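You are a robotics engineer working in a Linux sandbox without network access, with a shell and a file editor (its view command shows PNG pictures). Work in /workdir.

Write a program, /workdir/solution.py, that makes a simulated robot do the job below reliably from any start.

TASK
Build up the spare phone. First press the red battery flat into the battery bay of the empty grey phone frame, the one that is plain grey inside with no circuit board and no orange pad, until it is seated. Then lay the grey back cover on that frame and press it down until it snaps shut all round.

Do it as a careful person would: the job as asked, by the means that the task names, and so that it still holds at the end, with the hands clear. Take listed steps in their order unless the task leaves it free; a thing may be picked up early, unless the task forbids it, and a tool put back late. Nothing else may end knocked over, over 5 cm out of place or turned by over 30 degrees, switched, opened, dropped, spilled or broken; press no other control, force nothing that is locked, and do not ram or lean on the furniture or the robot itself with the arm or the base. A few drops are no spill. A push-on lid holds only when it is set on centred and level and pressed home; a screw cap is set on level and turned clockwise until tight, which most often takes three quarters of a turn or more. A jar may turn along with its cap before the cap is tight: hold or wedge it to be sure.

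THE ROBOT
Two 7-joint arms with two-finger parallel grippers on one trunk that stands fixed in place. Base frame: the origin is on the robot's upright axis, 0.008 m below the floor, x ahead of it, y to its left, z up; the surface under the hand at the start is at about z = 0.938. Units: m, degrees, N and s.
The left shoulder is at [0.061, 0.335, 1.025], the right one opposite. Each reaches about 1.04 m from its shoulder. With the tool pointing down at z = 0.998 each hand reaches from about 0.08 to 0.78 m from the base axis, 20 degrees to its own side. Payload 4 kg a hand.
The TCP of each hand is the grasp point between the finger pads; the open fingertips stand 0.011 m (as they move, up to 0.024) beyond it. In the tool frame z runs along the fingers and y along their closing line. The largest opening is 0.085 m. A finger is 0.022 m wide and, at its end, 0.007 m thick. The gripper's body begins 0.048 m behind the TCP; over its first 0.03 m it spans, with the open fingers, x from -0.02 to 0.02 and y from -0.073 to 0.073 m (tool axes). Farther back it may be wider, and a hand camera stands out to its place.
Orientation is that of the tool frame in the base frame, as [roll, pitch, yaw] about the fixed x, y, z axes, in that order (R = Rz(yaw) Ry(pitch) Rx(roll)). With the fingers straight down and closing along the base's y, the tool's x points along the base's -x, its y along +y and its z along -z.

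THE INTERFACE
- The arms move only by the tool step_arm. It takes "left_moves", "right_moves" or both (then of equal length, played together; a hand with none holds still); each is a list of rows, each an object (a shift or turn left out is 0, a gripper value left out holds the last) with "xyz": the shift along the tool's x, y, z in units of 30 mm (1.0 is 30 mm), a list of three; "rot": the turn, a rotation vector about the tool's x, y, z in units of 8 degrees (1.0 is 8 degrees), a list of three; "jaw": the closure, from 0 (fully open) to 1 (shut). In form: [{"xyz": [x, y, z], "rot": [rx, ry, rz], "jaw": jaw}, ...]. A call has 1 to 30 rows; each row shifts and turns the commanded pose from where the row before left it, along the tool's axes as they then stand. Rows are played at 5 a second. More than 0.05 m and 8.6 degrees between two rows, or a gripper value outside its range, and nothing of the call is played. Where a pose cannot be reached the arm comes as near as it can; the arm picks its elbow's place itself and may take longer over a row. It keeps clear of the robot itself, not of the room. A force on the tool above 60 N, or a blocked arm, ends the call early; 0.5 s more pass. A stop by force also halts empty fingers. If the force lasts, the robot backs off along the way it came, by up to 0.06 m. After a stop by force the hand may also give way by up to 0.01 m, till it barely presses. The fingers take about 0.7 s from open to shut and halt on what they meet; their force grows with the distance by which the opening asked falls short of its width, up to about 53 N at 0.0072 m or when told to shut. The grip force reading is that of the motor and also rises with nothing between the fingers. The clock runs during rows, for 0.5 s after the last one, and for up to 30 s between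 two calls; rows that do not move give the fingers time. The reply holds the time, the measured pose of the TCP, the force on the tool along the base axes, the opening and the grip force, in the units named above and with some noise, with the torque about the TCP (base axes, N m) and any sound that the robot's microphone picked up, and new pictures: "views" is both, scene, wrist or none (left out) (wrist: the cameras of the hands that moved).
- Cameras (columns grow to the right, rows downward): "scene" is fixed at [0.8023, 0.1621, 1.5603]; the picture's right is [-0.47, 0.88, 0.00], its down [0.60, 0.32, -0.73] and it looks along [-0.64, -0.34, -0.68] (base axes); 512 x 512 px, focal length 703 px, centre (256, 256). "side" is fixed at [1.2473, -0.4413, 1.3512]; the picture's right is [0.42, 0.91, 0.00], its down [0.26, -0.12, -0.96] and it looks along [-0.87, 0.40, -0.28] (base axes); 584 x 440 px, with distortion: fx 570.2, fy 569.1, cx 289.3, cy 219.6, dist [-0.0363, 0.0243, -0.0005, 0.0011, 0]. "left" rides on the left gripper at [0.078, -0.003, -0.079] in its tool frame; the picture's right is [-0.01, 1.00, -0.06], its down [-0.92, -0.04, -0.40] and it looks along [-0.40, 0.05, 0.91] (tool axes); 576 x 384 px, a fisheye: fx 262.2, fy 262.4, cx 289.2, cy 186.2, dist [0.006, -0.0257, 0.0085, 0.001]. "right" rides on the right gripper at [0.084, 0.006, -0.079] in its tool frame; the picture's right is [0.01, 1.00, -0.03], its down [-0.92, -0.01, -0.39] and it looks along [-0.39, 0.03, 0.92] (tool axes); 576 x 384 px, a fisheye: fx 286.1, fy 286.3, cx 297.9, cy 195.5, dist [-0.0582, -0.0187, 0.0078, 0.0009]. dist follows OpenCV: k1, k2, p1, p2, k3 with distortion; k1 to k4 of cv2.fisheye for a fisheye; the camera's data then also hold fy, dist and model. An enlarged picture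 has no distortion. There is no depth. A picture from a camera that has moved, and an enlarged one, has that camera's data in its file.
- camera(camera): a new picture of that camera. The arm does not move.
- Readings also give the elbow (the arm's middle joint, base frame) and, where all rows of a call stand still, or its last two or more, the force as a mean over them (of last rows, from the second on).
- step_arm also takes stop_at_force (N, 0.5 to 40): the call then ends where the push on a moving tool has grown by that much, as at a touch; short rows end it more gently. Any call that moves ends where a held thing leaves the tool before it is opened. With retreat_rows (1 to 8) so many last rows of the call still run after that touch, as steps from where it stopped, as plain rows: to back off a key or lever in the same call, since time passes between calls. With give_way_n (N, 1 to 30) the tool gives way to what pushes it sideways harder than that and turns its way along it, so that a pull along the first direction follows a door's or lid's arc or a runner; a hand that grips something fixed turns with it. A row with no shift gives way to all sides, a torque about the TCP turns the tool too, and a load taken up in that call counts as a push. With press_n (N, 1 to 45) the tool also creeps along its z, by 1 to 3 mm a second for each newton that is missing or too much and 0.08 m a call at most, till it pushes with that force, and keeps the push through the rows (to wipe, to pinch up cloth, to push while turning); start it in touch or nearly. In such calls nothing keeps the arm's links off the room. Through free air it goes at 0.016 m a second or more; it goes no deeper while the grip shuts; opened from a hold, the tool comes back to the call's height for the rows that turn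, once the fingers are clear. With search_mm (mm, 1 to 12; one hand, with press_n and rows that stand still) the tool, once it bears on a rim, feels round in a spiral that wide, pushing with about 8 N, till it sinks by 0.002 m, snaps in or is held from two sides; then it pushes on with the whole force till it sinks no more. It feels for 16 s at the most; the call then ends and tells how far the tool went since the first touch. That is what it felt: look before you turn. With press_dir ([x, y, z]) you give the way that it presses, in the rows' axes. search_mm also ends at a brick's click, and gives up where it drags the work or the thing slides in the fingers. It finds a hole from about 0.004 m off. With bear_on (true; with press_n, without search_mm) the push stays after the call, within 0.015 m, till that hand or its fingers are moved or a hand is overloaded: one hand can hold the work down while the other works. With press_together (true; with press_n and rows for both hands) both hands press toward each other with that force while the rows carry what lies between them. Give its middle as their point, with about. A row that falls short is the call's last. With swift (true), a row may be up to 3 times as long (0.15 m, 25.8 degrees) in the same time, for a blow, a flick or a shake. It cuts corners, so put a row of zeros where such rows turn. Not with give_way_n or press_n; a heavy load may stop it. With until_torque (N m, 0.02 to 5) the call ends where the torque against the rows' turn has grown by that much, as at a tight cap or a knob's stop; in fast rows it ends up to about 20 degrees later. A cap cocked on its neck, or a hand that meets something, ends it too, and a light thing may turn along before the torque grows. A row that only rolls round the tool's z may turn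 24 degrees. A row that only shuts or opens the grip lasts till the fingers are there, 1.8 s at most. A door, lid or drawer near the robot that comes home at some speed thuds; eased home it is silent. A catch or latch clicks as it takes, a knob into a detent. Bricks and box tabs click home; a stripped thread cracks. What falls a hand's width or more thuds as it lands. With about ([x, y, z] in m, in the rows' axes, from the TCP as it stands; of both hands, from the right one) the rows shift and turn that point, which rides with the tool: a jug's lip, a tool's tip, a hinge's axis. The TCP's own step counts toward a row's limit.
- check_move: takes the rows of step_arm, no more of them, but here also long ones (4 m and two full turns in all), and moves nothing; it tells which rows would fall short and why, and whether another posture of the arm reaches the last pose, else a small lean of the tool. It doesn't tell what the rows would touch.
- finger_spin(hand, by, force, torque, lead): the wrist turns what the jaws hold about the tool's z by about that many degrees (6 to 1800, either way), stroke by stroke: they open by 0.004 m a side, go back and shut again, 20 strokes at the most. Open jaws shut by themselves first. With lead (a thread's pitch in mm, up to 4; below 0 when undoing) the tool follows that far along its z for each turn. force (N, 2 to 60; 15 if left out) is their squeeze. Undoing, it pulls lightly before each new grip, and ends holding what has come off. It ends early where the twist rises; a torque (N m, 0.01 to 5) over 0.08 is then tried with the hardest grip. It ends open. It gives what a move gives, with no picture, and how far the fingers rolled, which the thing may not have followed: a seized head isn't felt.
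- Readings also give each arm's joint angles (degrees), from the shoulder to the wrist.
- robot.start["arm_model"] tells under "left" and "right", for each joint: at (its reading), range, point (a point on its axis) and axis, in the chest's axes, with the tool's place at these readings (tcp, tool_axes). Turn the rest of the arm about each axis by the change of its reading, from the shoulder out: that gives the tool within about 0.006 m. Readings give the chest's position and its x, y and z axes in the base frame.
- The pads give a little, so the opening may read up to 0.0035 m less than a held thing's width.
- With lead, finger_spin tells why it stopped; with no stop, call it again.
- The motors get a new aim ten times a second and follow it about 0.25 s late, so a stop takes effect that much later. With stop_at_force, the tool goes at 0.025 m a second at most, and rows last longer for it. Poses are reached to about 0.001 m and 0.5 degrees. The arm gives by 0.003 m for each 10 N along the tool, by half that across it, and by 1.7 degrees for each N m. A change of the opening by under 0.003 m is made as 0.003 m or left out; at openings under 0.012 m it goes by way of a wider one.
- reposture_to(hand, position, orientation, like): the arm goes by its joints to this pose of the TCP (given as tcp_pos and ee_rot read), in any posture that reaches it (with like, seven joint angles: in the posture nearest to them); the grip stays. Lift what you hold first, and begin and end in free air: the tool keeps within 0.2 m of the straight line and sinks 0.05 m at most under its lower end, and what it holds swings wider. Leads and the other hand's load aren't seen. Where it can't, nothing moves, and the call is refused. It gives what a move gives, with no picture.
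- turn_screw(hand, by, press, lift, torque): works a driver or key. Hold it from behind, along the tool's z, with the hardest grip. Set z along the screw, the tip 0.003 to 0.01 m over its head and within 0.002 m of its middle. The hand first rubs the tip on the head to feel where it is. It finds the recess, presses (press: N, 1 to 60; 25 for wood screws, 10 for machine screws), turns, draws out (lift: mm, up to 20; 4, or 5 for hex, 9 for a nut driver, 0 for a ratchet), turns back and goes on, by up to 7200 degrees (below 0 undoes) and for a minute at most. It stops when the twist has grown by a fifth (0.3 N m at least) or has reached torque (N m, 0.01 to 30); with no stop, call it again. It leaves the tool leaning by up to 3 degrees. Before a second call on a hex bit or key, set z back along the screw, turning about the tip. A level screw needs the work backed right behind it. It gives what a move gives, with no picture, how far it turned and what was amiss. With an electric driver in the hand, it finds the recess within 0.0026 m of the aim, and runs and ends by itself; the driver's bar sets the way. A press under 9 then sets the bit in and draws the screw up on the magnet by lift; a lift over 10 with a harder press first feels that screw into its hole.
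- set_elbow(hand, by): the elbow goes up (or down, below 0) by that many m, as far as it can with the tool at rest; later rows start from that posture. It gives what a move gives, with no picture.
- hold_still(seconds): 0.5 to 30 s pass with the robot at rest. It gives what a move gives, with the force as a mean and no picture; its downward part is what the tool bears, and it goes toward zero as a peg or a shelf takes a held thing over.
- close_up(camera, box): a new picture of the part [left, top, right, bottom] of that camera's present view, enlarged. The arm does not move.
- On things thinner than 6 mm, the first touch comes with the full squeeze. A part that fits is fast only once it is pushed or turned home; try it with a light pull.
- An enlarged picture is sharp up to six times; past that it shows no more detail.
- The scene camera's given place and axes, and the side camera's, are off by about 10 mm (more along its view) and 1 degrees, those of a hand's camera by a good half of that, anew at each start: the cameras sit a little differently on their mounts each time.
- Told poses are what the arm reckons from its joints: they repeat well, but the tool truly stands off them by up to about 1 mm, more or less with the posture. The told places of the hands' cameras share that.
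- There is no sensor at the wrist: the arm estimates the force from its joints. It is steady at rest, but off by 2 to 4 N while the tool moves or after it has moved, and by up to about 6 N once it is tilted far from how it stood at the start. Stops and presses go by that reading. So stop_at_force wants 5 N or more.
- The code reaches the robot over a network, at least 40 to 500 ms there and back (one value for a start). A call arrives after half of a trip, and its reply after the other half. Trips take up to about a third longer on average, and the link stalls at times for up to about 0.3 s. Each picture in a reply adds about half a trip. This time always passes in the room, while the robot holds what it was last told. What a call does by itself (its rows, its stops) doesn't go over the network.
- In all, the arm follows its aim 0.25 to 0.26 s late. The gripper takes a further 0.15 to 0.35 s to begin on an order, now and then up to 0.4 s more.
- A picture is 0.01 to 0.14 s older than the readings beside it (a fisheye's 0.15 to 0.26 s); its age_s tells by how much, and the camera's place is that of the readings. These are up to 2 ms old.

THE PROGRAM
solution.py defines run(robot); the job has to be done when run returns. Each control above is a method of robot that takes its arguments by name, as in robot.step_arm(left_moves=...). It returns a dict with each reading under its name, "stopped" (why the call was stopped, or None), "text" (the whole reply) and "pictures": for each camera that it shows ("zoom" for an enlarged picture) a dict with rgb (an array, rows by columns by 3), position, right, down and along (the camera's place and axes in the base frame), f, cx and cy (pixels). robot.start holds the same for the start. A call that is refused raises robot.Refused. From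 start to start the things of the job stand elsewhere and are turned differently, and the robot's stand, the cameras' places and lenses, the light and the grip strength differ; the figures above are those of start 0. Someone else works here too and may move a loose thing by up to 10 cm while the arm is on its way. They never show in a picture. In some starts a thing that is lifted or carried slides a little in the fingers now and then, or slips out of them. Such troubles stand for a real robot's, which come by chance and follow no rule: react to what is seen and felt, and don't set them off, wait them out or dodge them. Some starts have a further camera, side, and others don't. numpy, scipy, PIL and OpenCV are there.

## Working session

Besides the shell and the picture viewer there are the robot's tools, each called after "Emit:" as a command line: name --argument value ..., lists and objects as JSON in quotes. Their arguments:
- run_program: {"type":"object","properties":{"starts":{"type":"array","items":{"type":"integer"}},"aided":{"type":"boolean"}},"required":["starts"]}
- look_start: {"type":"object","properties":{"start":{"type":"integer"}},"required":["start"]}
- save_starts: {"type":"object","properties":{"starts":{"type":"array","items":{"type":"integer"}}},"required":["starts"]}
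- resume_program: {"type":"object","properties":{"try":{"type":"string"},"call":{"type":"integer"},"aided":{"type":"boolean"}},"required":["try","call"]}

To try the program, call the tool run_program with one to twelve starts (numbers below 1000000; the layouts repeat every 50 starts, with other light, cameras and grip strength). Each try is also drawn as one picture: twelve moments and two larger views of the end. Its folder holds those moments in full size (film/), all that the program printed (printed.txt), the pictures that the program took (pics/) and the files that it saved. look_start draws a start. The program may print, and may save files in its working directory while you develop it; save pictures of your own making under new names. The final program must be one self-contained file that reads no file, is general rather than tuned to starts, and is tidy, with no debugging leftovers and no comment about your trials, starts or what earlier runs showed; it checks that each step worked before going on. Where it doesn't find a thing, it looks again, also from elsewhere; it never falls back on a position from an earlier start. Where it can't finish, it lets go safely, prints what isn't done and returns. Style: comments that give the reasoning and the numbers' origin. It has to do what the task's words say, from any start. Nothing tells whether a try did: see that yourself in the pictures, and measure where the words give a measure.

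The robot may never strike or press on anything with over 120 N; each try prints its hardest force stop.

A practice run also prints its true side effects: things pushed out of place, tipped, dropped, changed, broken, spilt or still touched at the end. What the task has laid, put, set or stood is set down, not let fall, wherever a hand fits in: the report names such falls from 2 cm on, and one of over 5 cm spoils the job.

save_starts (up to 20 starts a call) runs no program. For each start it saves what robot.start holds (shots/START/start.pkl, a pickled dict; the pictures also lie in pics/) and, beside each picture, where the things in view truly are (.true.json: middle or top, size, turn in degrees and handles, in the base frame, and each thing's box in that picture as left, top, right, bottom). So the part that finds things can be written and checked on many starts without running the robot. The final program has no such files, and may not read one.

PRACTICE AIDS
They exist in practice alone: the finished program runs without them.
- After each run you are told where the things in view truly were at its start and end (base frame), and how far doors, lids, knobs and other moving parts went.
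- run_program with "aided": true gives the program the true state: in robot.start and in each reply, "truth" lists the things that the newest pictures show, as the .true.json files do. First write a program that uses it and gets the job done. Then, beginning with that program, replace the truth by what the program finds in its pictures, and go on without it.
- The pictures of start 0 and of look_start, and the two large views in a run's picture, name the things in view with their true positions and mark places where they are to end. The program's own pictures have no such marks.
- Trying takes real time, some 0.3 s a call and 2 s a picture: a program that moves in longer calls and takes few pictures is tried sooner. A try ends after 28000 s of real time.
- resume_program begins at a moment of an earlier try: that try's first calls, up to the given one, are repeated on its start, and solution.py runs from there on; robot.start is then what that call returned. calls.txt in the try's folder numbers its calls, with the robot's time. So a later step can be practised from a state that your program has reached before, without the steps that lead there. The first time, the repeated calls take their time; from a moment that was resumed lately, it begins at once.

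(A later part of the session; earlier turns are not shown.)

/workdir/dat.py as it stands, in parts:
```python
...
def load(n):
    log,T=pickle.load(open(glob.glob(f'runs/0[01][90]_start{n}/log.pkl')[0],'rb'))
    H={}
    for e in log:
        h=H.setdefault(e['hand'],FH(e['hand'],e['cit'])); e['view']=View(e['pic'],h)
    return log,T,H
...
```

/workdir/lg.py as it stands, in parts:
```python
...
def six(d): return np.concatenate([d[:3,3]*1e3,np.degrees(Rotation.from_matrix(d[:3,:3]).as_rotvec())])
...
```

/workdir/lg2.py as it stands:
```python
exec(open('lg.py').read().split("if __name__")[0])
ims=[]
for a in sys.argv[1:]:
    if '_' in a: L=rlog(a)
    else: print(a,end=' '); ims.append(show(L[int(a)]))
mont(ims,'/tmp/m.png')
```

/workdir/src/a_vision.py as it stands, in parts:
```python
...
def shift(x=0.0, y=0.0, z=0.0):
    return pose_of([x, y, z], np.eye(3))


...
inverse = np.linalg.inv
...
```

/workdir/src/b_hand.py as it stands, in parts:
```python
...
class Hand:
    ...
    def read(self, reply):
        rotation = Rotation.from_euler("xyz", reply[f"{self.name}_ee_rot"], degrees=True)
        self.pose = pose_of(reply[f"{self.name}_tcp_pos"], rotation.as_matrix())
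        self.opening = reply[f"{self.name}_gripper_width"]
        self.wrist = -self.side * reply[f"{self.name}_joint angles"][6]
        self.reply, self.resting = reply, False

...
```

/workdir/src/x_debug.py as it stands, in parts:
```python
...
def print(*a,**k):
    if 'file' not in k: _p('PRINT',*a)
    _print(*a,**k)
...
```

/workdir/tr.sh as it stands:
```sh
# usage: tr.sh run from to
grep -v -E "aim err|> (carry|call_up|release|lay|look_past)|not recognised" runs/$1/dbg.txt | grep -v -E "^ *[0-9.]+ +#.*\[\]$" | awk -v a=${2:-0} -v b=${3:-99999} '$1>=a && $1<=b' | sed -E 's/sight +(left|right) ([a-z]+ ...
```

Emit:
run_program --starts '[50,51,52,53,54,55,56,57]'

```text
start 50: the program ran to its end; ended at 421 s after 272 calls; force stops 0; side effects: none; picture: runs/026_start50/film.png
truly, at the start (base frame, m): spare phone frame middle [0.42, -0.027, 0.941], turned -96.0 degrees; grey back cover middle [0.446, -0.195, 0.941], turned -175.0 degrees; red phone battery middle [0.425, 0.13, 0.94], turned 87.0 degrees; battery bracket middle [0.603, -0.119, 0.945], turned to 0.0 degrees (shut 0.0, open 95.0); black phone under repair middle [0.625, -0.123, 0.941], turned 139.0 degrees; green phone battery middle [0.638, -0.108, 0.942], turned 139.0 degrees; black back cover middle [0.609, -0.361, 0.942], turned 173.0 degrees; customer phone middle [0.609, -0.361, 0.941], turned 173.0 degrees; scrap shield can middle [0.598, 0.063, 0.946], turned -134.0 degrees; scrap shield can middle [0.603, 0.082, 0.946], turned 106.0 degrees; steel scrap dish middle [0.606, 0.071, 0.947], turned 106.0 degrees; scrap shield can middle [0.617, 0.069, 0.946], turned -14.0 degrees; corroded green board middle [0.62, 0.233, 0.939], turned -174.0 degrees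; alcohol dispenser dish middle [0.61, -0.499, 1.023], slid to -0.0 (shut 0.0, open 0.005); black spudger middle [0.742, -0.141, 0.94], turned 122.0 degrees; hot plate dial middle [0.706, 0.025, 0.996], turned to 0.0 degrees (shut 0.0, open 90.0)
truly, at the end (base frame, m): spare phone frame middle [0.505, -0.046, 0.941], turned -95.0 degrees; alcohol dispenser dish middle [0.61, -0.499, 1.023], slid to -0.0 (shut 0.0, open 0.005); alcohol dispenser middle [0.61, -0.499, 0.977], turned 94.0 degrees; black back cover middle [0.609, -0.361, 0.942], turned 173.0 degrees; customer phone middle [0.609, -0.361, 0.941], turned 173.0 degrees; grey back cover middle [0.446, -0.195, 0.941], turned -175.0 degrees; blue opening pick middle [0.746, -0.451, 0.948], turned 106.0 degrees; corroded green board middle [0.62, 0.233, 0.939], turned -174.0 degrees; phone middle frame middle [0.732, -0.356, 0.95], turned 179.0 degrees; soldering iron lead middle [0.689, 0.67, 0.942]; cleaner start button middle [0.705, 0.197, 1.011], slid to -0.0 (shut 0.0, open 0.003); small green antenna board middle [0.747, -0.288, 0.952], turned 179.0 degrees; curing lamp button middle [0.815, 0.352, 1.007], slid to -0.0 (shut 0.0, open 0.003); blue keypad board middle [0.813, -0.512, 0.95], turned 100.0 degrees; charging port board middle [0.796, -0.36, 0.948], turned 74.0 degrees
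truly, parts that move: battery bracket turns from 0 (shut) to 95 (open) degrees: 0 at the start, 0 to 0 on the way, 0 at the end; alcohol dispenser dish slides from 0 (shut) to 5 (open) mm: -0 at the start, -0 to -0 on the way, -0 at the end; hot plate dial turns from 0 (shut) to 90 (open) degrees: 0 at the start, 0 to 0 on the way, 0 at the end; cleaner start button slides from 0 (shut) to 3 (open) mm: -0 at the start, -0 to -0 on the way, -0 at the end; bracket screw turns from 0 (shut) to 720 (open) degrees: 0 at the start, 0 to 0 on the way, 0 at the end; phone power key slides from 0 (shut) to 1 (open) mm: -0 at the start, -0 to -0 on the way, -0 at the end; curing lamp button slides from 0 (shut) to 3 (open) mm: -0 at the start, -0 to -0 on the way, -0 at the end
Looking again: the battery slipped out of the fingers.
Looking again: the battery lies askew on the frame.
Looking again: the battery had to be pushed to a better place.
Looking again: the battery had to be pushed to a better place.
Looking again: the battery had to be pushed to a better place.
Looking again: the battery had to be pushed to a better place.
Looking again: the battery had to be pushed to a better place.
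Looking again: the battery had to be pushed to a better place.
Looking again: the battery had to be pushed to a better place.
Not done: the battery is not pressed home.
Not done: the cover is not pressed home.

start 51: the program ran to its end; ended at 265 s after 148 calls; force stops 0; side effects: none; picture: runs/026_start51/film.png
truly, at the start (base frame, m): spare phone frame middle [0.445, 0.022, 0.926], turned 81.0 degrees; grey back cover middle [0.514, -0.159, 0.927], turned -169.0 degrees; red phone battery middle [0.489, 0.141, 0.925], turned 107.0 degrees; scrap shield can middle [0.633, 0.108, 0.932], turned -169.0 degrees; scrap shield can middle [0.647, 0.121, 0.932], turned 71.0 degrees; steel scrap dish middle [0.644, 0.111, 0.933], turned 71.0 degrees; scrap shield can middle [0.651, 0.102, 0.932], turned -49.0 degrees; corroded green board middle [0.668, 0.294, 0.925], turned 179.0 degrees; battery bracket middle [0.693, -0.111, 0.93], turned to 0.0 degrees (shut 0.0, open 95.0); green phone battery middle [0.686, -0.075, 0.927], turned -137.0 degrees; black phone under repair middle [0.7, -0.089, 0.927], turned -137.0 degrees; black back cover middle [0.699, -0.331, 0.927], turned 173.0 degrees; customer phone middle [0.699, -0.331, 0.926], turned 173.0 degrees; cleaner start button middle [0.759, 0.244, 0.997], slid to -0.0 (shut 0.0, open 0.003); hot plate dial middle [0.772, 0.072, 0.981], turned to 0.0 degrees (shut 0.0, open 90.0); alcohol dispenser dish middle [0.722, -0.487, 1.009], slid to -0.0 (shut 0.0, open 0.005)
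truly, at the end (base frame, m): spare phone frame middle [0.445, 0.022, 0.926], turned 81.0 degrees; alcohol dispenser dish middle [0.722, -0.487, 1.009], slid to -0.0 (shut 0.0, open 0.005); alcohol dispenser middle [0.722, -0.487, 0.962], turned 91.0 degrees; black back cover middle [0.699, -0.331, 0.927], turned 173.0 degrees; corroded green board middle [0.668, 0.294, 0.925], turned 179.0 degrees; customer phone middle [0.699, -0.331, 0.926], turned 173.0 degrees; cleaner start button middle [0.759, 0.244, 0.997], slid to -0.0 (shut 0.0, open 0.003); soldering iron lead middle [0.71, 0.714, 0.928]
truly, parts that move: battery bracket turns from 0 (shut) to 95 (open) degrees: 0 at the start, 0 to 0 on the way, 0 at the end; cleaner start button slides from 0 (shut) to 3 (open) mm: -0 at the start, -0 to -0 on the way, -0 at the end; hot plate dial turns from 0 (shut) to 90 (open) degrees: 0 at the start, 0 to 0 on the way, 0 at the end; alcohol dispenser dish slides from 0 (shut) to 5 (open) mm: -0 at the start, -0 to -0 on the way, -0 at the end; bracket screw turns from 0 (shut) to 720 (open) degrees: 0 at the start, 0 to 0 on the way, 0 at the end; cleaner lid turns from 0 (shut) to 100 (open) degrees: -0 at the start, -0 to -0 on the way, -0 at the end
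The battery is pressed home.
The cover is pressed home.

start 52: the program ran to its end; ended at 296 s after 165 calls; force stops 0; side effects: none; picture: runs/026_start52/film.png
truly, at the start (base frame, m): spare phone frame middle [0.488, -0.079, 0.93], turned 113.0 degrees; red phone battery middle [0.532, 0.081, 0.929], turned 85.0 degrees; grey back cover middle [0.527, -0.242, 0.931], turned -165.0 degrees; phone power key middle [0.648, -0.408, 0.931], slid to -0.0 (shut 0.0, open 0.001); scrap shield can middle [0.681, 0.0, 0.936], turned -151.0 degrees; scrap shield can middle [0.691, 0.017, 0.936], turned 89.0 degrees; corroded green board middle [0.709, 0.198, 0.929], turned 162.0 degrees; steel scrap dish middle [0.691, 0.006, 0.937], turned 89.0 degrees; black back cover middle [0.689, -0.396, 0.931], turned 168.0 degrees; customer phone middle [0.689, -0.396, 0.93], turned 168.0 degrees; scrap shield can middle [0.7, 0.0, 0.936], turned -31.0 degrees; battery bracket middle [0.683, -0.187, 0.934], turned to 0.0 degrees (shut 0.0, open 95.0); black phone under repair middle [0.705, -0.18, 0.931], turned 168.0 degrees; cleaner start button middle [0.794, 0.151, 1.001], slid to -0.0 (shut 0.0, open 0.003); green phone battery middle [0.709, -0.161, 0.931], turned 168.0 degrees; hot plate dial middle [0.793, -0.022, 0.985], turned to 0.0 degrees (shut 0.0, open 90.0)
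truly, at the end (base frame, m): spare phone frame middle [0.489, -0.079, 0.93], turned 113.0 degrees; alcohol dispenser dish middle [0.695, -0.567, 1.013], slid to -0.0 (shut 0.0, open 0.005); alcohol dispenser middle [0.695, -0.567, 0.967], turned 107.0 degrees; black back cover middle [0.689, -0.396, 0.931], turned 168.0 degrees; customer phone middle [0.689, -0.396, 0.93], turned 168.0 degrees
truly, parts that move: phone power key slides from 0 (shut) to 1 (open) mm: -0 at the start, -0 to -0 on the way, -0 at the end; battery bracket turns from 0 (shut) to 95 (open) degrees: 0 at the start, 0 to 0 on the way, 0 at the end; cleaner start button slides from 0 (shut) to 3 (open) mm: -0 at the start, -0 to -0 on the way, -0 at the end; hot plate dial turns from 0 (shut) to 90 (open) degrees: 0 at the start, 0 to 0 on the way, 0 at the end; alcohol dispenser dish slides from 0 (shut) to 5 (open) mm: -0 at the start, -0 to -0 on the way, -0 at the end
The battery is pressed home.
The cover is pressed home.

start 53: the program ran to its end; ended at 300 s after 164 calls; force stops 0; side effects: none; picture: runs/026_start53/film.png
truly, at the start (base frame, m): spare phone frame middle [0.545, 0.176, 0.935], turned 15.0 degrees; grey back cover middle [0.475, -0.122, 0.936], turned -165.0 degrees; red phone battery middle [0.442, 0.198, 0.934], turned 88.0 degrees; scrap shield can middle [0.628, 0.201, 0.94], turned -142.0 degrees; battery bracket middle [0.647, -0.009, 0.939], turned to 0.0 degrees (shut 0.0, open 95.0); scrap shield can middle [0.635, 0.219, 0.94], turned 98.0 degrees; steel scrap dish middle [0.637, 0.208, 0.942], turned 98.0 degrees; scrap shield can middle [0.647, 0.204, 0.94], turned -22.0 degrees; black phone under repair middle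 [0.669, -0.015, 0.936], turned 135.0 degrees; black back cover middle [0.671, -0.245, 0.936], turned 171.0 degrees; green phone battery middle [0.683, 0.0, 0.936], turned 135.0 degrees; corroded green board middle [0.619, 0.345, 0.933], turned 176.0 degrees; cleaner start button middle [0.711, 0.312, 1.005], slid to -0.0 (shut 0.0, open 0.003); hot plate dial middle [0.73, 0.141, 0.99], turned to 0.0 degrees (shut 0.0, open 90.0)
truly, at the end (base frame, m): spare phone frame middle [0.547, 0.176, 0.935], turned 15.0 degrees; alcohol dispenser dish middle [0.657, -0.435, 1.018], slid to -0.0 (shut 0.0, open 0.005); alcohol dispenser middle [0.657, -0.435, 0.971], turned 85.0 degrees; corroded green board middle [0.619, 0.345, 0.933], turned 176.0 degrees; cleaner start button middle [0.711, 0.312, 1.005], slid to -0.0 (shut 0.0, open 0.003); scrap shield can middle [0.635, 0.219, 0.94], turned 98.0 degrees; grey back cover middle [0.547, 0.176, 0.936], turned 15.0 degrees; black back cover middle [0.671, -0.245, 0.936], turned 171.0 degrees; customer phone middle [0.671, -0.245, 0.935], turned 171.0 degrees; scrap shield can middle [0.628, 0.201, 0.94], turned -142.0 degrees; steel scrap dish middle [0.637, 0.208, 0.942], turned 98.0 degrees; scrap shield can middle [0.647, 0.204, 0.94], turned -22.0 degrees; red phone battery middle [0.552, 0.156, 0.936], turned 15.0 degrees; cleaner lid middle [0.822, 0.357, 1.028], turned to -0.0 degrees (shut 0.0, open 100.0); ultrasonic cleaner middle [0.797, 0.356, 0.978], turned -88.0 degrees
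truly, parts that move: battery bracket turns from 0 (shut) to 95 (open) degrees: 0 at the start, 0 to 0 on the way, 0 at the end; cleaner start button slides from 0 (shut) to 3 (open) mm: -0 at the start, -0 to -0 on the way, -0 at the end; hot plate dial turns from 0 (shut) to 90 (open) degrees: 0 at the start, 0 to 0 on the way, 0 at the end; alcohol dispenser dish slides from 0 (shut) to 5 (open) mm: -0 at the start, -0 to -0 on the way, -0 at the end; cleaner lid turns from 0 (shut) to 100 (open) degrees: -0 at the start, -0 to -0 on the way, -0 at the end
The battery is pressed home.
Looking again: the cover slipped out of the fingers.
Looking again: the cover slipped out of the fingers.
The cover is pressed home.

start 54: the program ran to its end; ended at 314 s after 195 calls; force stops 0; side effects: none; picture: runs/026_start54/film.png
truly, at the start (base frame, m): spare phone frame middle [0.404, -0.061, 0.924], turned 167.0 degrees; red phone battery middle [0.483, 0.094, 0.923], turned 80.0 degrees; scrap shield can middle [0.634, 0.099, 0.929], turned -127.0 degrees; scrap shield can middle [0.636, 0.118, 0.929], turned 113.0 degrees; steel scrap dish middle [0.64, 0.108, 0.931], turned 113.0 degrees; scrap shield can middle [0.651, 0.106, 0.929], turned -7.0 degrees; grey back cover middle [0.488, -0.242, 0.925], turned -166.0 degrees; corroded green board middle [0.668, 0.203, 0.922], turned 172.0 degrees; cleaner start button middle [0.747, 0.168, 0.994], slid to -0.0 (shut 0.0, open 0.003); hot plate dial middle [0.753, -0.004, 0.979], turned to 0.0 degrees (shut 0.0, open 90.0); battery bracket middle [0.654, -0.181, 0.928], turned to 0.0 degrees (shut 0.0, open 95.0); green phone battery middle [0.652, -0.144, 0.925], turned -144.0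 degrees; black phone under repair middle [0.664, -0.161, 0.925], turned -144.0 degrees; black back cover middle [0.656, -0.391, 0.925], turned -172.0 degrees; customer phone middle [0.656, -0.391, 0.924], turned -172.0 degrees; alcohol dispenser dish middle [0.612, -0.539, 1.007], slid to -0.0 (shut 0.0, open 0.005)
truly, at the end (base frame, m): spare phone frame middle [0.405, -0.062, 0.924], turned 167.0 degrees; alcohol dispenser dish middle [0.612, -0.539, 1.007], slid to -0.0 (shut 0.0, open 0.005); alcohol dispenser middle [0.612, -0.539, 0.96], turned 113.0 degrees; black back cover middle [0.656, -0.391, 0.925], turned -172.0 degrees; customer phone middle [0.656, -0.391, 0.924], turned -172.0 degrees; soldering iron lead middle [0.719, 0.64, 0.925]; phone middle frame middle [0.788, -0.384, 0.933], turned -179.0 degrees; blue opening pick middle [0.804, -0.479, 0.931], turned 108.0 degrees; corroded green board middle [0.668, 0.203, 0.922], turned 172.0 degrees; battery bracket middle [0.654, -0.181, 0.928], turned to 0.0 degrees (shut 0.0, open 95.0)
truly, parts that move: cleaner start button slides from 0 (shut) to 3 (open) mm: -0 at the start, -0 to -0 on the way, -0 at the end; hot plate dial turns from 0 (shut) to 90 (open) degrees: 0 at the start, 0 to 0 on the way, 0 at the end; battery bracket turns from 0 (shut) to 95 (open) degrees: 0 at the start, 0 to 0 on the way, 0 at the end; alcohol dispenser dish slides from 0 (shut) to 5 (open) mm: -0 at the start, -0 to -0 on the way, -0 at the end; bracket screw turns from 0 (shut) to 720 (open) degrees: 0 at the start, 0 to 0 on the way, 0 at the end
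The battery is pressed home.
Looking again: the cover slipped out of the fingers.
Looking again: the cover slipped out of the fingers.
The cover is pressed home.

start 55: the program ran to its end; ended at 322 s after 197 calls; force stops 0; side effects: none; picture: runs/026_start55/film.png
truly, at the start (base frame, m): spare phone frame middle [0.511, -0.07, 0.929], turned 68.0 degrees; red phone battery middle [0.534, 0.083, 0.928], turned 91.0 degrees; grey back cover middle [0.508, -0.239, 0.93], turned -176.0 degrees; scrap shield can middle [0.703, -0.001, 0.935], turned -165.0 degrees; scrap shield can middle [0.717, 0.012, 0.935], turned 75.0 degrees; steel scrap dish middle [0.714, 0.001, 0.936], turned 75.0 degrees; scrap shield can middle [0.722, -0.006, 0.935], turned -45.0 degrees; corroded green board middle [0.724, 0.196, 0.928], turned 169.0 degrees; battery bracket middle [0.686, -0.19, 0.933], turned to 0.0 degrees (shut 0.0, open 95.0); hot plate dial middle [0.797, -0.03, 0.984], turned to 0.0 degrees (shut 0.0, open 90.0); phone power key middle [0.642, -0.436, 0.93], slid to -0.0 (shut 0.0, open 0.001); black phone under repair middle [0.708, -0.183, 0.93], turned 169.0 degrees; black back cover middle [0.675, -0.408, 0.93], turned -168.0 degrees; green phone battery middle [0.712, -0.164, 0.93], turned 169.0 degrees; customer phone middle [0.675, -0.408, 0.929], turned -168.0 degrees; alcohol dispenser dish middle [0.599, -0.587, 1.012], slid to -0.0 (shut 0.0, open 0.005)
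truly, at the end (base frame, m): spare phone frame middle [0.511, -0.069, 0.929], turned 68.0 degrees; alcohol dispenser dish middle [0.599, -0.587, 1.012], slid to -0.0 (shut 0.0, open 0.005); alcohol dispenser middle [0.599, -0.587, 0.965], turned 141.0 degrees; black back cover middle [0.675, -0.408, 0.93], turned -168.0 degrees; customer phone middle [0.675, -0.408, 0.929], turned -168.0 degrees; phone middle frame middle [0.807, -0.411, 0.939], turned 177.0 degrees
truly, parts that move: battery bracket turns from 0 (shut) to 95 (open) degrees: 0 at the start, 0 to 0 on the way, 0 at the end; hot plate dial turns from 0 (shut) to 90 (open) degrees: 0 at the start, 0 to 0 on the way, 0 at the end; phone power key slides from 0 (shut) to 1 (open) mm: -0 at the start, -0 to -0 on the way, -0 at the end; alcohol dispenser dish slides from 0 (shut) to 5 (open) mm: -0 at the start, -0 to -0 on the way, -0 at the end; cleaner start button slides from 0 (shut) to 3 (open) mm: -0 at the start, -0 to -0 on the way, -0 at the end; bracket screw turns from 0 (shut) to 720 (open) degrees: 0 at the start, 0 to 0 on the way, 0 at the end
Looking again: the battery slipped out of the fingers.
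The battery is pressed home.
Looking again: the cover slipped out of the fingers.
The cover is pressed home.

start 56: the program ran to its end; ended at 450 s after 269 calls; force stops 0; side effects: none; picture: runs/026_start56/film.png
truly, at the start (base frame, m): spare phone frame middle [0.527, -0.063, 0.928], turned -96.0 degrees; grey back cover middle [0.522, -0.213, 0.929], turned 168.0 degrees; red phone battery middle [0.521, 0.106, 0.927], turned 99.0 degrees; battery bracket middle [0.676, -0.119, 0.932], turned to 0.0 degrees (shut 0.0, open 95.0); black phone under repair middle [0.698, -0.125, 0.929], turned 136.0 degrees; green phone battery middle [0.712, -0.11, 0.929], turned 136.0 degrees; black back cover middle [0.686, -0.378, 0.929], turned 162.0 degrees; customer phone middle [0.686, -0.378, 0.928], turned 162.0 degrees; scrap shield can middle [0.679, 0.071, 0.934], turned -155.0 degrees; alcohol dispenser dish middle [0.642, -0.538, 1.011], slid to -0.0 (shut 0.0, open 0.005); scrap shield can middle [0.69, 0.087, 0.934], turned 85.0 degrees; steel scrap dish middle [0.689, 0.076, 0.935], turned 85.0 degrees; scrap shield can middle [0.698, 0.069, 0.934], turned -35.0 degrees; alcohol dispenser middle [0.642, -0.538, 0.964], turned 94.0 degrees
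truly, at the end (base frame, m): spare phone frame middle [0.529, -0.071, 0.928], turned -95.0 degrees; alcohol dispenser dish middle [0.642, -0.538, 1.011], slid to -0.0 (shut 0.0, open 0.005); alcohol dispenser middle [0.642, -0.538, 0.964], turned 94.0 degrees; black back cover middle [0.686, -0.378, 0.929], turned 162.0 degrees; customer phone middle [0.686, -0.378, 0.928], turned 162.0 degrees
truly, parts that move: battery bracket turns from 0 (shut) to 95 (open) degrees: 0 at the start, 0 to 0 on the way, 0 at the end; alcohol dispenser dish slides from 0 (shut) to 5 (open) mm: -0 at the start, -0 to -0 on the way, -0 at the end; cleaner start button slides from 0 (shut) to 3 (open) mm: -0 at the start, -0 to -0 on the way, -0 at the end; hot plate dial turns from 0 (shut) to 90 (open) degrees: 0 at the start, 0 to 0 on the way, 0 at the end; bracket screw turns from 0 (shut) to 720 (open) degrees: 0 at the start, 0 to 0 on the way, 0 at the end
Looking again: the battery slipped out of the fingers.
Looking again: the battery slipped out of the fingers.
Looking again: the battery slipped out of the fingers.
Looking again: the battery lies askew on the frame.
Looking again: the battery had to be pushed to a better place.
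Looking again: the battery had to be pushed to a better place.
The battery is pressed home.
The cover is pressed home.

start 57: the program ran to its end; ended at 293 s after 168 calls; force stops 0; side effects: none; picture: runs/026_start57/film.png
truly, at the start (base frame, m): spare phone frame middle [0.408, -0.032, 0.935], turned -54.0 degrees; red phone battery middle [0.448, 0.095, 0.934], turned 93.0 degrees; grey back cover middle [0.482, -0.228, 0.936], turned -171.0 degrees; scrap shield can middle [0.602, 0.101, 0.941], turned 127.0 degrees; scrap shield can middle [0.604, 0.082, 0.941], turned -113.0 degrees; steel scrap dish middle [0.608, 0.092, 0.942], turned 127.0 degrees; scrap shield can middle [0.619, 0.094, 0.941], turned 7.0 degrees; battery bracket middle [0.633, -0.126, 0.939], turned to 0.0 degrees (shut 0.0, open 95.0); corroded green board middle [0.642, 0.226, 0.934], turned 172.0 degrees; cleaner start button middle [0.727, 0.195, 1.006], slid to -0.0 (shut 0.0, open 0.003); black phone under repair middle [0.656, -0.132, 0.936], turned 136.0 degrees; green phone battery middle [0.669, -0.118, 0.936], turned 136.0 degrees; hot plate dial middle [0.737, 0.023, 0.99], turned to 0.0 degrees (shut 0.0, open 90.0)
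truly, at the end (base frame, m): spare phone frame middle [0.409, -0.032, 0.935], turned -54.0 degrees; alcohol dispenser dish middle [0.637, -0.512, 1.018], slid to -0.0 (shut 0.0, open 0.005); alcohol dispenser middle [0.637, -0.512, 0.971], turned 97.0 degrees; black back cover middle [0.658, -0.374, 0.936], turned -171.0 degrees; customer phone middle [0.658, -0.374, 0.935], turned -171.0 degrees; soldering iron lead middle [0.686, 0.666, 0.937]; corroded green board middle [0.642, 0.226, 0.934], turned 172.0 degrees; blue opening pick middle [0.802, -0.45, 0.942], turned 109.0 degrees; cleaner start button middle [0.727, 0.195, 1.006], slid to -0.0 (shut 0.0, open 0.003); phone middle frame middle [0.783, -0.356, 0.945], turned -178.0 degrees; curing lamp button middle [0.829, 0.355, 1.002], slid to -0.0 (shut 0.0, open 0.003)
truly, parts that move: battery bracket turns from 0 (shut) to 95 (open) degrees: 0 at the start, 0 to 0 on the way, 0 at the end; cleaner start button slides from 0 (shut) to 3 (open) mm: -0 at the start, -0 to -0 on the way, -0 at the end; hot plate dial turns from 0 (shut) to 90 (open) degrees: 0 at the start, 0 to 0 on the way, 0 at the end; cleaner lid turns from 0 (shut) to 100 (open) degrees: -0 at the start, -0 to -0 on the way, -0 at the end; alcohol dispenser dish slides from 0 (shut) to 5 (open) mm: -0 at the start, -0 to -0 on the way, -0 at the end; curing lamp button slides from 0 (shut) to 3 (open) mm: -0 at the start, -0 to -0 on the way, -0 at the end
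Looking again: the battery lies askew on the frame.
The battery is pressed home.
The cover is pressed home.
```

```bash
cd /workdir && f(){ sh tr.sh $1 | grep -v -E "None$|#|rests_in|hindrance|> pick|> survey|see right cover" | grep -B$3 -A$4 -m1 "$2"; echo; }; f 026_start50 askew 12 40; f 026_start56 askew 10 22;  f 026_start57 askew 10 8
```

```text
  96.1 closed 60.8 tips 0.73
 102.5 PRINT Looking again: the battery slipped out of the fingers.
 108.9 see left battery -> Fit(1.00 [491.72 81.90 937.95 y-19.44 t0.06])
 114.6 see left frame -> Fit(0.95 [502.65 -44.80 937.80 y-96.22 t0.07])
 119.0 see left battery -> Fit(1.00 [492.31 81.81 938.00 y-19.49 t0.15])
 126.6 touch 0.13
 129.9 closed 61.1 tips 0.68
 135.4 check_load change [ 0.2   0.63 -0.1 ] [-0.77  0.08  0.51]
 135.4 see left frame -> Fit(1.00 [503.06 -44.80 937.88 y-96.22 t0.04])
 141.8       landed -0.51 0.42 5.48 yaw -0.18
 141.8 lower  [483.18 -42.63 937.89 y-96.22 t0.04] 0.80 -> 5.48
 147.9 see left battery -> Fit(0.92 [483.44 -42.64 941.80 y-96.61 t1.59])
 147.9 PRINT Looking again: the battery lies askew on the frame.
 159.8 see left battery -> Fit(0.99 [482.68 -42.67 942.32 y-96.64 t0.23])
 176.6 see left battery -> Fit(0.94 [483.67 -42.82 941.61 y-96.62 t1.55])
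 179.5 see left battery -> Fit(0.94 [483.46 -42.80 941.73 y-96.61 t1.56])
 187.1 touch 5.75
 190.6 closed 57.9 tips 6.35
 195.1 > sweep_into_bay 
 201.8 touch 5.55
 206.2 PRINT Looking again: the battery had to be pushed to a better place.
 208.6 see left battery -> Fit(0.99 [483.43 -43.28 941.81 y-96.90 t1.57])
 211.2 see left battery -> Fit(0.98 [483.81 -43.22 941.96 y-96.91 t1.56])
 214.3 see left battery -> Fit(1.00 [483.80 -43.32 941.78 y-96.90 t1.61])
 222.0 touch 5.85
 225.3 closed 58.2 tips 6.30
 229.9 > sweep_into_bay 
 236.5 touch 5.55
 240.8 PRINT Looking again: the battery had to be pushed to a better place.
 243.1 see left battery -> Fit(0.95 [483.76 -43.94 941.80 y-96.98 t1.57])
 245.8 see left battery -> Fit(0.97 [483.79 -44.01 941.83 y-96.97 t1.57])
 248.7 see left battery -> Fit(0.95 [483.93 -44.05 941.84 y-96.95 t1.67])
 256.6 touch 5.65
 259.9 closed 58.2 tips 6.50
 264.5 > sweep_into_bay 
 271.9 touch 5.35
 276.4 PRINT Looking again: the battery had to be pushed to a better place.
 278.7 see left battery -> Fit(0.92 [484.99 -42.94 942.30 y-93.66 t1.07])
 281.6 see left battery -> Fit(0.91 [484.92 -43.21 941.80 y-93.66 t1.69])
 284.9 see left battery -> Fit(0.91 [484.99 -43.20 941.75 y-93.59 t1.54])
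 292.4 touch 6.03
 295.5 closed 57.9 tips 6.35
 298.8 > sweep_into_bay 
 305.3 touch 5.65
 309.7 PRINT Looking again: the battery had to be pushed to a better place.
 312.0 see left battery -> Fit(0.94 [485.43 -43.18 941.78 y-95.10 t1.63])
 314.7 see left battery -> Fit(1.00 [485.38 -43.33 941.84 y-95.12 t1.65])
 317.6 see left battery -> Fit(0.98 [485.70 -42.98 941.65 y-95.15 t1.64])
 325.0 touch 5.85
 328.3 closed 58.2 tips 6.50
 332.7 > sweep_into_bay 
 339.9 touch 5.35
 344.2 PRINT Looking again: the battery had to be pushed to a better place.

 155.9 see left frame -> Fit(1.00 [526.93 -63.29 925.77 y-96.09 t0.03])
 159.0 see left battery -> Fit(1.00 [524.92 32.66 925.93 y-83.34 t0.13])
 166.4 touch 0.20
 169.8 closed 61.2 tips 0.90
 173.7 check_load change [ 0.02  0.19 -0.09] [-0.22  0.05  0.17]
 173.7 see left frame -> Fit(1.00 [526.65 -63.36 925.71 y-96.08 t0.06])
 179.6       landed 0.41 1.00 5.57 yaw -0.05
 179.6 lower  [506.76 -61.25 925.70 y-96.08 t0.06] 0.80 -> 5.57
 185.7 see left battery -> Fit(0.88 [508.09 -61.79 929.79 y-96.47 t1.55])
 185.7 see left frame -> Fit(1.00 [527.11 -63.69 925.61 y-96.07 t0.05])
 185.7 PRINT Looking again: the battery lies askew on the frame.
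 197.4 see left frame -> Fit(1.00 [526.42 -63.82 925.80 y-96.05 t0.09])
 197.4 see left battery -> Fit(0.99 [506.39 -61.46 930.27 y-96.34 t0.54])
 209.1 see left battery -> Fit(0.90 [508.13 -61.65 929.98 y-96.48 t1.52])
 212.2 see left battery -> Fit(0.86 [508.14 -61.88 929.76 y-96.45 t1.62])
 219.6 touch 5.70
 222.9 closed 57.6 tips 6.50
 227.2 > sweep_into_bay 
 233.8 touch 6.26
 239.4 PRINT Looking again: the battery had to be pushed to a better place.
 241.6 see left battery -> Fit(0.90 [507.39 -67.49 930.08 y-95.66 t1.49])
 244.5 see left battery -> Fit(0.88 [507.47 -67.59 929.97 y-95.63 t1.56])
 244.5 see left frame -> Fit(1.00 [526.26 -69.57 925.75 y-95.96 t0.04])
 247.7 see left battery -> Fit(0.88 [507.35 -67.50 930.02 y-95.60 t1.66])
 255.6 touch 5.70
 260.1 closed 58.4 tips 6.53
 263.3 > sweep_into_bay 
 270.2 touch 6.21
 275.6 PRINT Looking again: the battery had to be pushed to a better place.
 277.8 see left battery -> Fit(0.86 [508.39 -70.04 929.84 y-95.69 t1.21])
 280.6 see left battery -> Fit(0.85 [508.53 -70.29 930.05 y-95.64 t1.32])
 280.6 see left frame -> Fit(1.00 [527.35 -71.44 925.54 y-95.05 t0.03])
 289.1 feel  [508.53 -70.29 930.05 y-95.64 t1.32] -> 6.90

  63.9 see left frame -> Fit(1.00 [408.08 -32.05 932.67 y-54.25 t0.14])
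  69.8 see left battery -> Fit(1.00 [448.61 95.30 932.83 y92.77 t0.11])
  77.6 touch 0.30
  80.7 closed 60.8 tips 0.63
  87.9 check_load change [0.1  0.31 0.02] [ 0.15 -0.03 -0.06]
  87.9 see left frame -> Fit(1.00 [408.11 -31.93 932.59 y-54.24 t0.15])
  93.5       landed 0.31 -0.57 5.58 yaw -0.32
  93.5 lower  [391.88 -43.62 932.64 y-54.24 t0.15] 0.80 -> 5.58
  99.2 see left battery -> Fit(0.99 [391.50 -45.31 939.31 y-54.48 t1.61])
  99.2 see left frame -> Fit(1.00 [408.07 -32.11 932.88 y-54.22 t0.16])
  99.2 PRINT Looking again: the battery lies askew on the frame.
 108.2 see left frame -> Fit(1.00 [407.53 -32.22 932.76 y-54.19 t0.06])
 108.2 see left battery -> Fit(1.00 [391.30 -42.89 938.55 y-54.60 t0.68])
 120.5 see left battery -> Fit(0.93 [392.33 -43.72 936.88 y-54.56 t0.41])
 120.5 see left frame -> Fit(1.00 [408.28 -31.95 932.51 y-54.23 t0.16])
 128.3 feel  [392.33 -43.72 936.88 y-54.56 t0.41] -> 6.70
 128.3 > press  battery
 135.6 feel  [392.33 -43.72 936.88 y-54.56 t0.41] -> 6.90
 143.2 feel  [392.33 -43.72 936.88 y-54.56 t0.41] -> 5.50
```

```bash
cd /workdir && cat > t26.py <<'E'
exec(open('lg.py').read().split("if __name")[0])
import os
for n in sorted(os.listdir('runs')):
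    if n<'018': continue
    L=pickle.load(open(f'runs/{n}/log.pkl','rb')); fr=None; last=-9
    for i,e in enumerate(L):
        if e['pose'] is None or not e['cal'] or e['pic']['position'][2]>1.2: continue
        if e['part']=='frame': fr=e['pose']
        elif e['part']=='battery' and not e['load'] and fr is not None:
            d=six(inverse(fr@shift(y=-.02))@e['pose'])
            if np.abs(d[:2]).max()<5 and e['t']-last>8: print(n,i,'%.0f'%e['t'],d); last=e['t']
E
python3 t26.py
```

```text
018_start12 11 83 [ 0.22 -0.67  4.38 -0.03  0.31  0.98]
018_start2 17 116 [-1.19  0.31  3.98  0.4   0.07 -0.06]
018_start3 24 147 [-0.47 -0.04  4.07  0.29  0.25  0.1 ]
019_start0 13 98 [-0.65  0.32  3.92  0.71 -0.08  0.45]
019_start12 11 81 [-0.03  0.99  4.62 -0.08  0.27  0.68]
019_start4 27 200 [ 0.04 -0.14  4.45 -0.06  0.12 -0.1 ]
020_start0 11 92 [ 0.01 -0.15  3.71  0.87 -0.25 -0.21]
021_start6 37 262 [ 0.6  -0.18  4.06 -0.75 -0.7   2.47]
022_start14 32 219 [-0.16 -0.69  4.13  0.54  2.7  -0.04]
022_start14 36 236 [-0.36 -0.53  4.05  0.18  0.1   0.2 ]
022_start7 28 197 [-0.13  0.49  4.14 -0.27 -0.51  2.02]
022_start8 46 279 [-0.08  0.95  3.63 -0.45  0.46 -0.16]
023_start10 33 215 [-0.28  0.21  3.93 -1.01  0.15  0.07]
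023_start13 60 359 [ 0.11  2.64  4.39 -0.46 -0.5   0.66]
024_start11 35 245 [-0.84 -1.73  4.04 -0.22  0.11 -0.26]
024_start13 45 300 [ 0.71 -1.1   4.37  0.19  0.52  0.98]
024_start15 34 266 [-0.12  0.07  4.39 -0.36 -0.31  0.26]
024_start16 34 234 [ 0.37 -0.25  4.01  0.1  -0.32  0.69]
024_start9 62 422 [-0.07 -0.03  4.65 -0.04 -0.48  0.58]
025_start18 17 161 [ 2.35 -3.68  6.07  0.56  0.9  -3.04]
025_start18 32 261 [-4.79  0.18  3.9   0.29  3.52  2.05]
025_start18 33 283 [ 1.25 -1.34  4.78  0.9   0.83  0.28]
025_start19 52 386 [-0.16  0.15  4.38 -0.21 -0.19  0.22]
025_start59 26 241 [ 2.25  1.44  4.33 -0.19  0.09 -0.72]
025_start62 25 216 [-4.59 -0.61  4.3   0.56  2.74  1.1 ]
025_start62 29 252 [ 1.05 -0.12  4.16  0.24  0.09 -0.13]
025_start67 30 252 [ 0.16  0.57  4.36  0.19  0.24 -0.36]
026_start50 18 148 [-0.02  0.25  3.91 -1.57 -0.03 -0.39]
026_start50 31 177 [ 0.14  0.5   3.72 -1.52 -0.01 -0.41]
026_start50 34 209 [ 0.62  0.31  3.92 -1.53  0.3  -0.68]
026_start50 38 243 [ 1.24  0.72  3.91 -1.48  0.49 -0.76]
026_start50 42 279 [ 0.11  1.83  4.41 -1.   -0.26  2.55]
026_start50 46 312 [ 0.31  2.29  3.89 -1.6   0.13  1.12]
026_start50 50 347 [ 0.57  2.49  3.88 -1.59  0.29  0.25]
026_start50 54 381 [-0.13  3.04  3.83 -1.49  0.22  0.78]
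026_start51 13 99 [-0.78 -0.73  3.94 -0.13 -0.11  0.16]
026_start52 12 94 [-0.09  0.41  4.15  0.25  0.49  0.43]
026_start53 13 104 [-0.16 -0.18  4.87 -0.13  0.08  0.12]
026_start54 12 96 [-0.58 -0.36  3.94  0.66 -0.18  0.04]
026_start55 20 129 [ 0.37  1.03  3.65 -1.24 -0.68 -0.59]
026_start56 22 186 [ 0.4   1.38  4.1  -1.59 -0.11 -0.39]
026_start56 27 209 [-0.02  0.91  4.38 -1.56 -0.03 -0.41]
026_start56 33 248 [-0.1   0.97  4.27 -1.67 -0.16  0.35]
026_start56 34 278 [ 2.32  2.27  4.1  -1.23 -0.03  0.27]
026_start57 12 99 [ 1.14 -1.32  6.67 -1.46  0.04 -0.24]
026_start57 17 120 [ 0.22  0.43  3.95 -0.24 -0.11 -0.34]
```

```bash
cd /workdir && python3 lg2.py 026_start50 18 026_start56 22 026_start57 12 17 026_start55 20 026_start51 13
```

```text
18 22 12 17 20 13 
```

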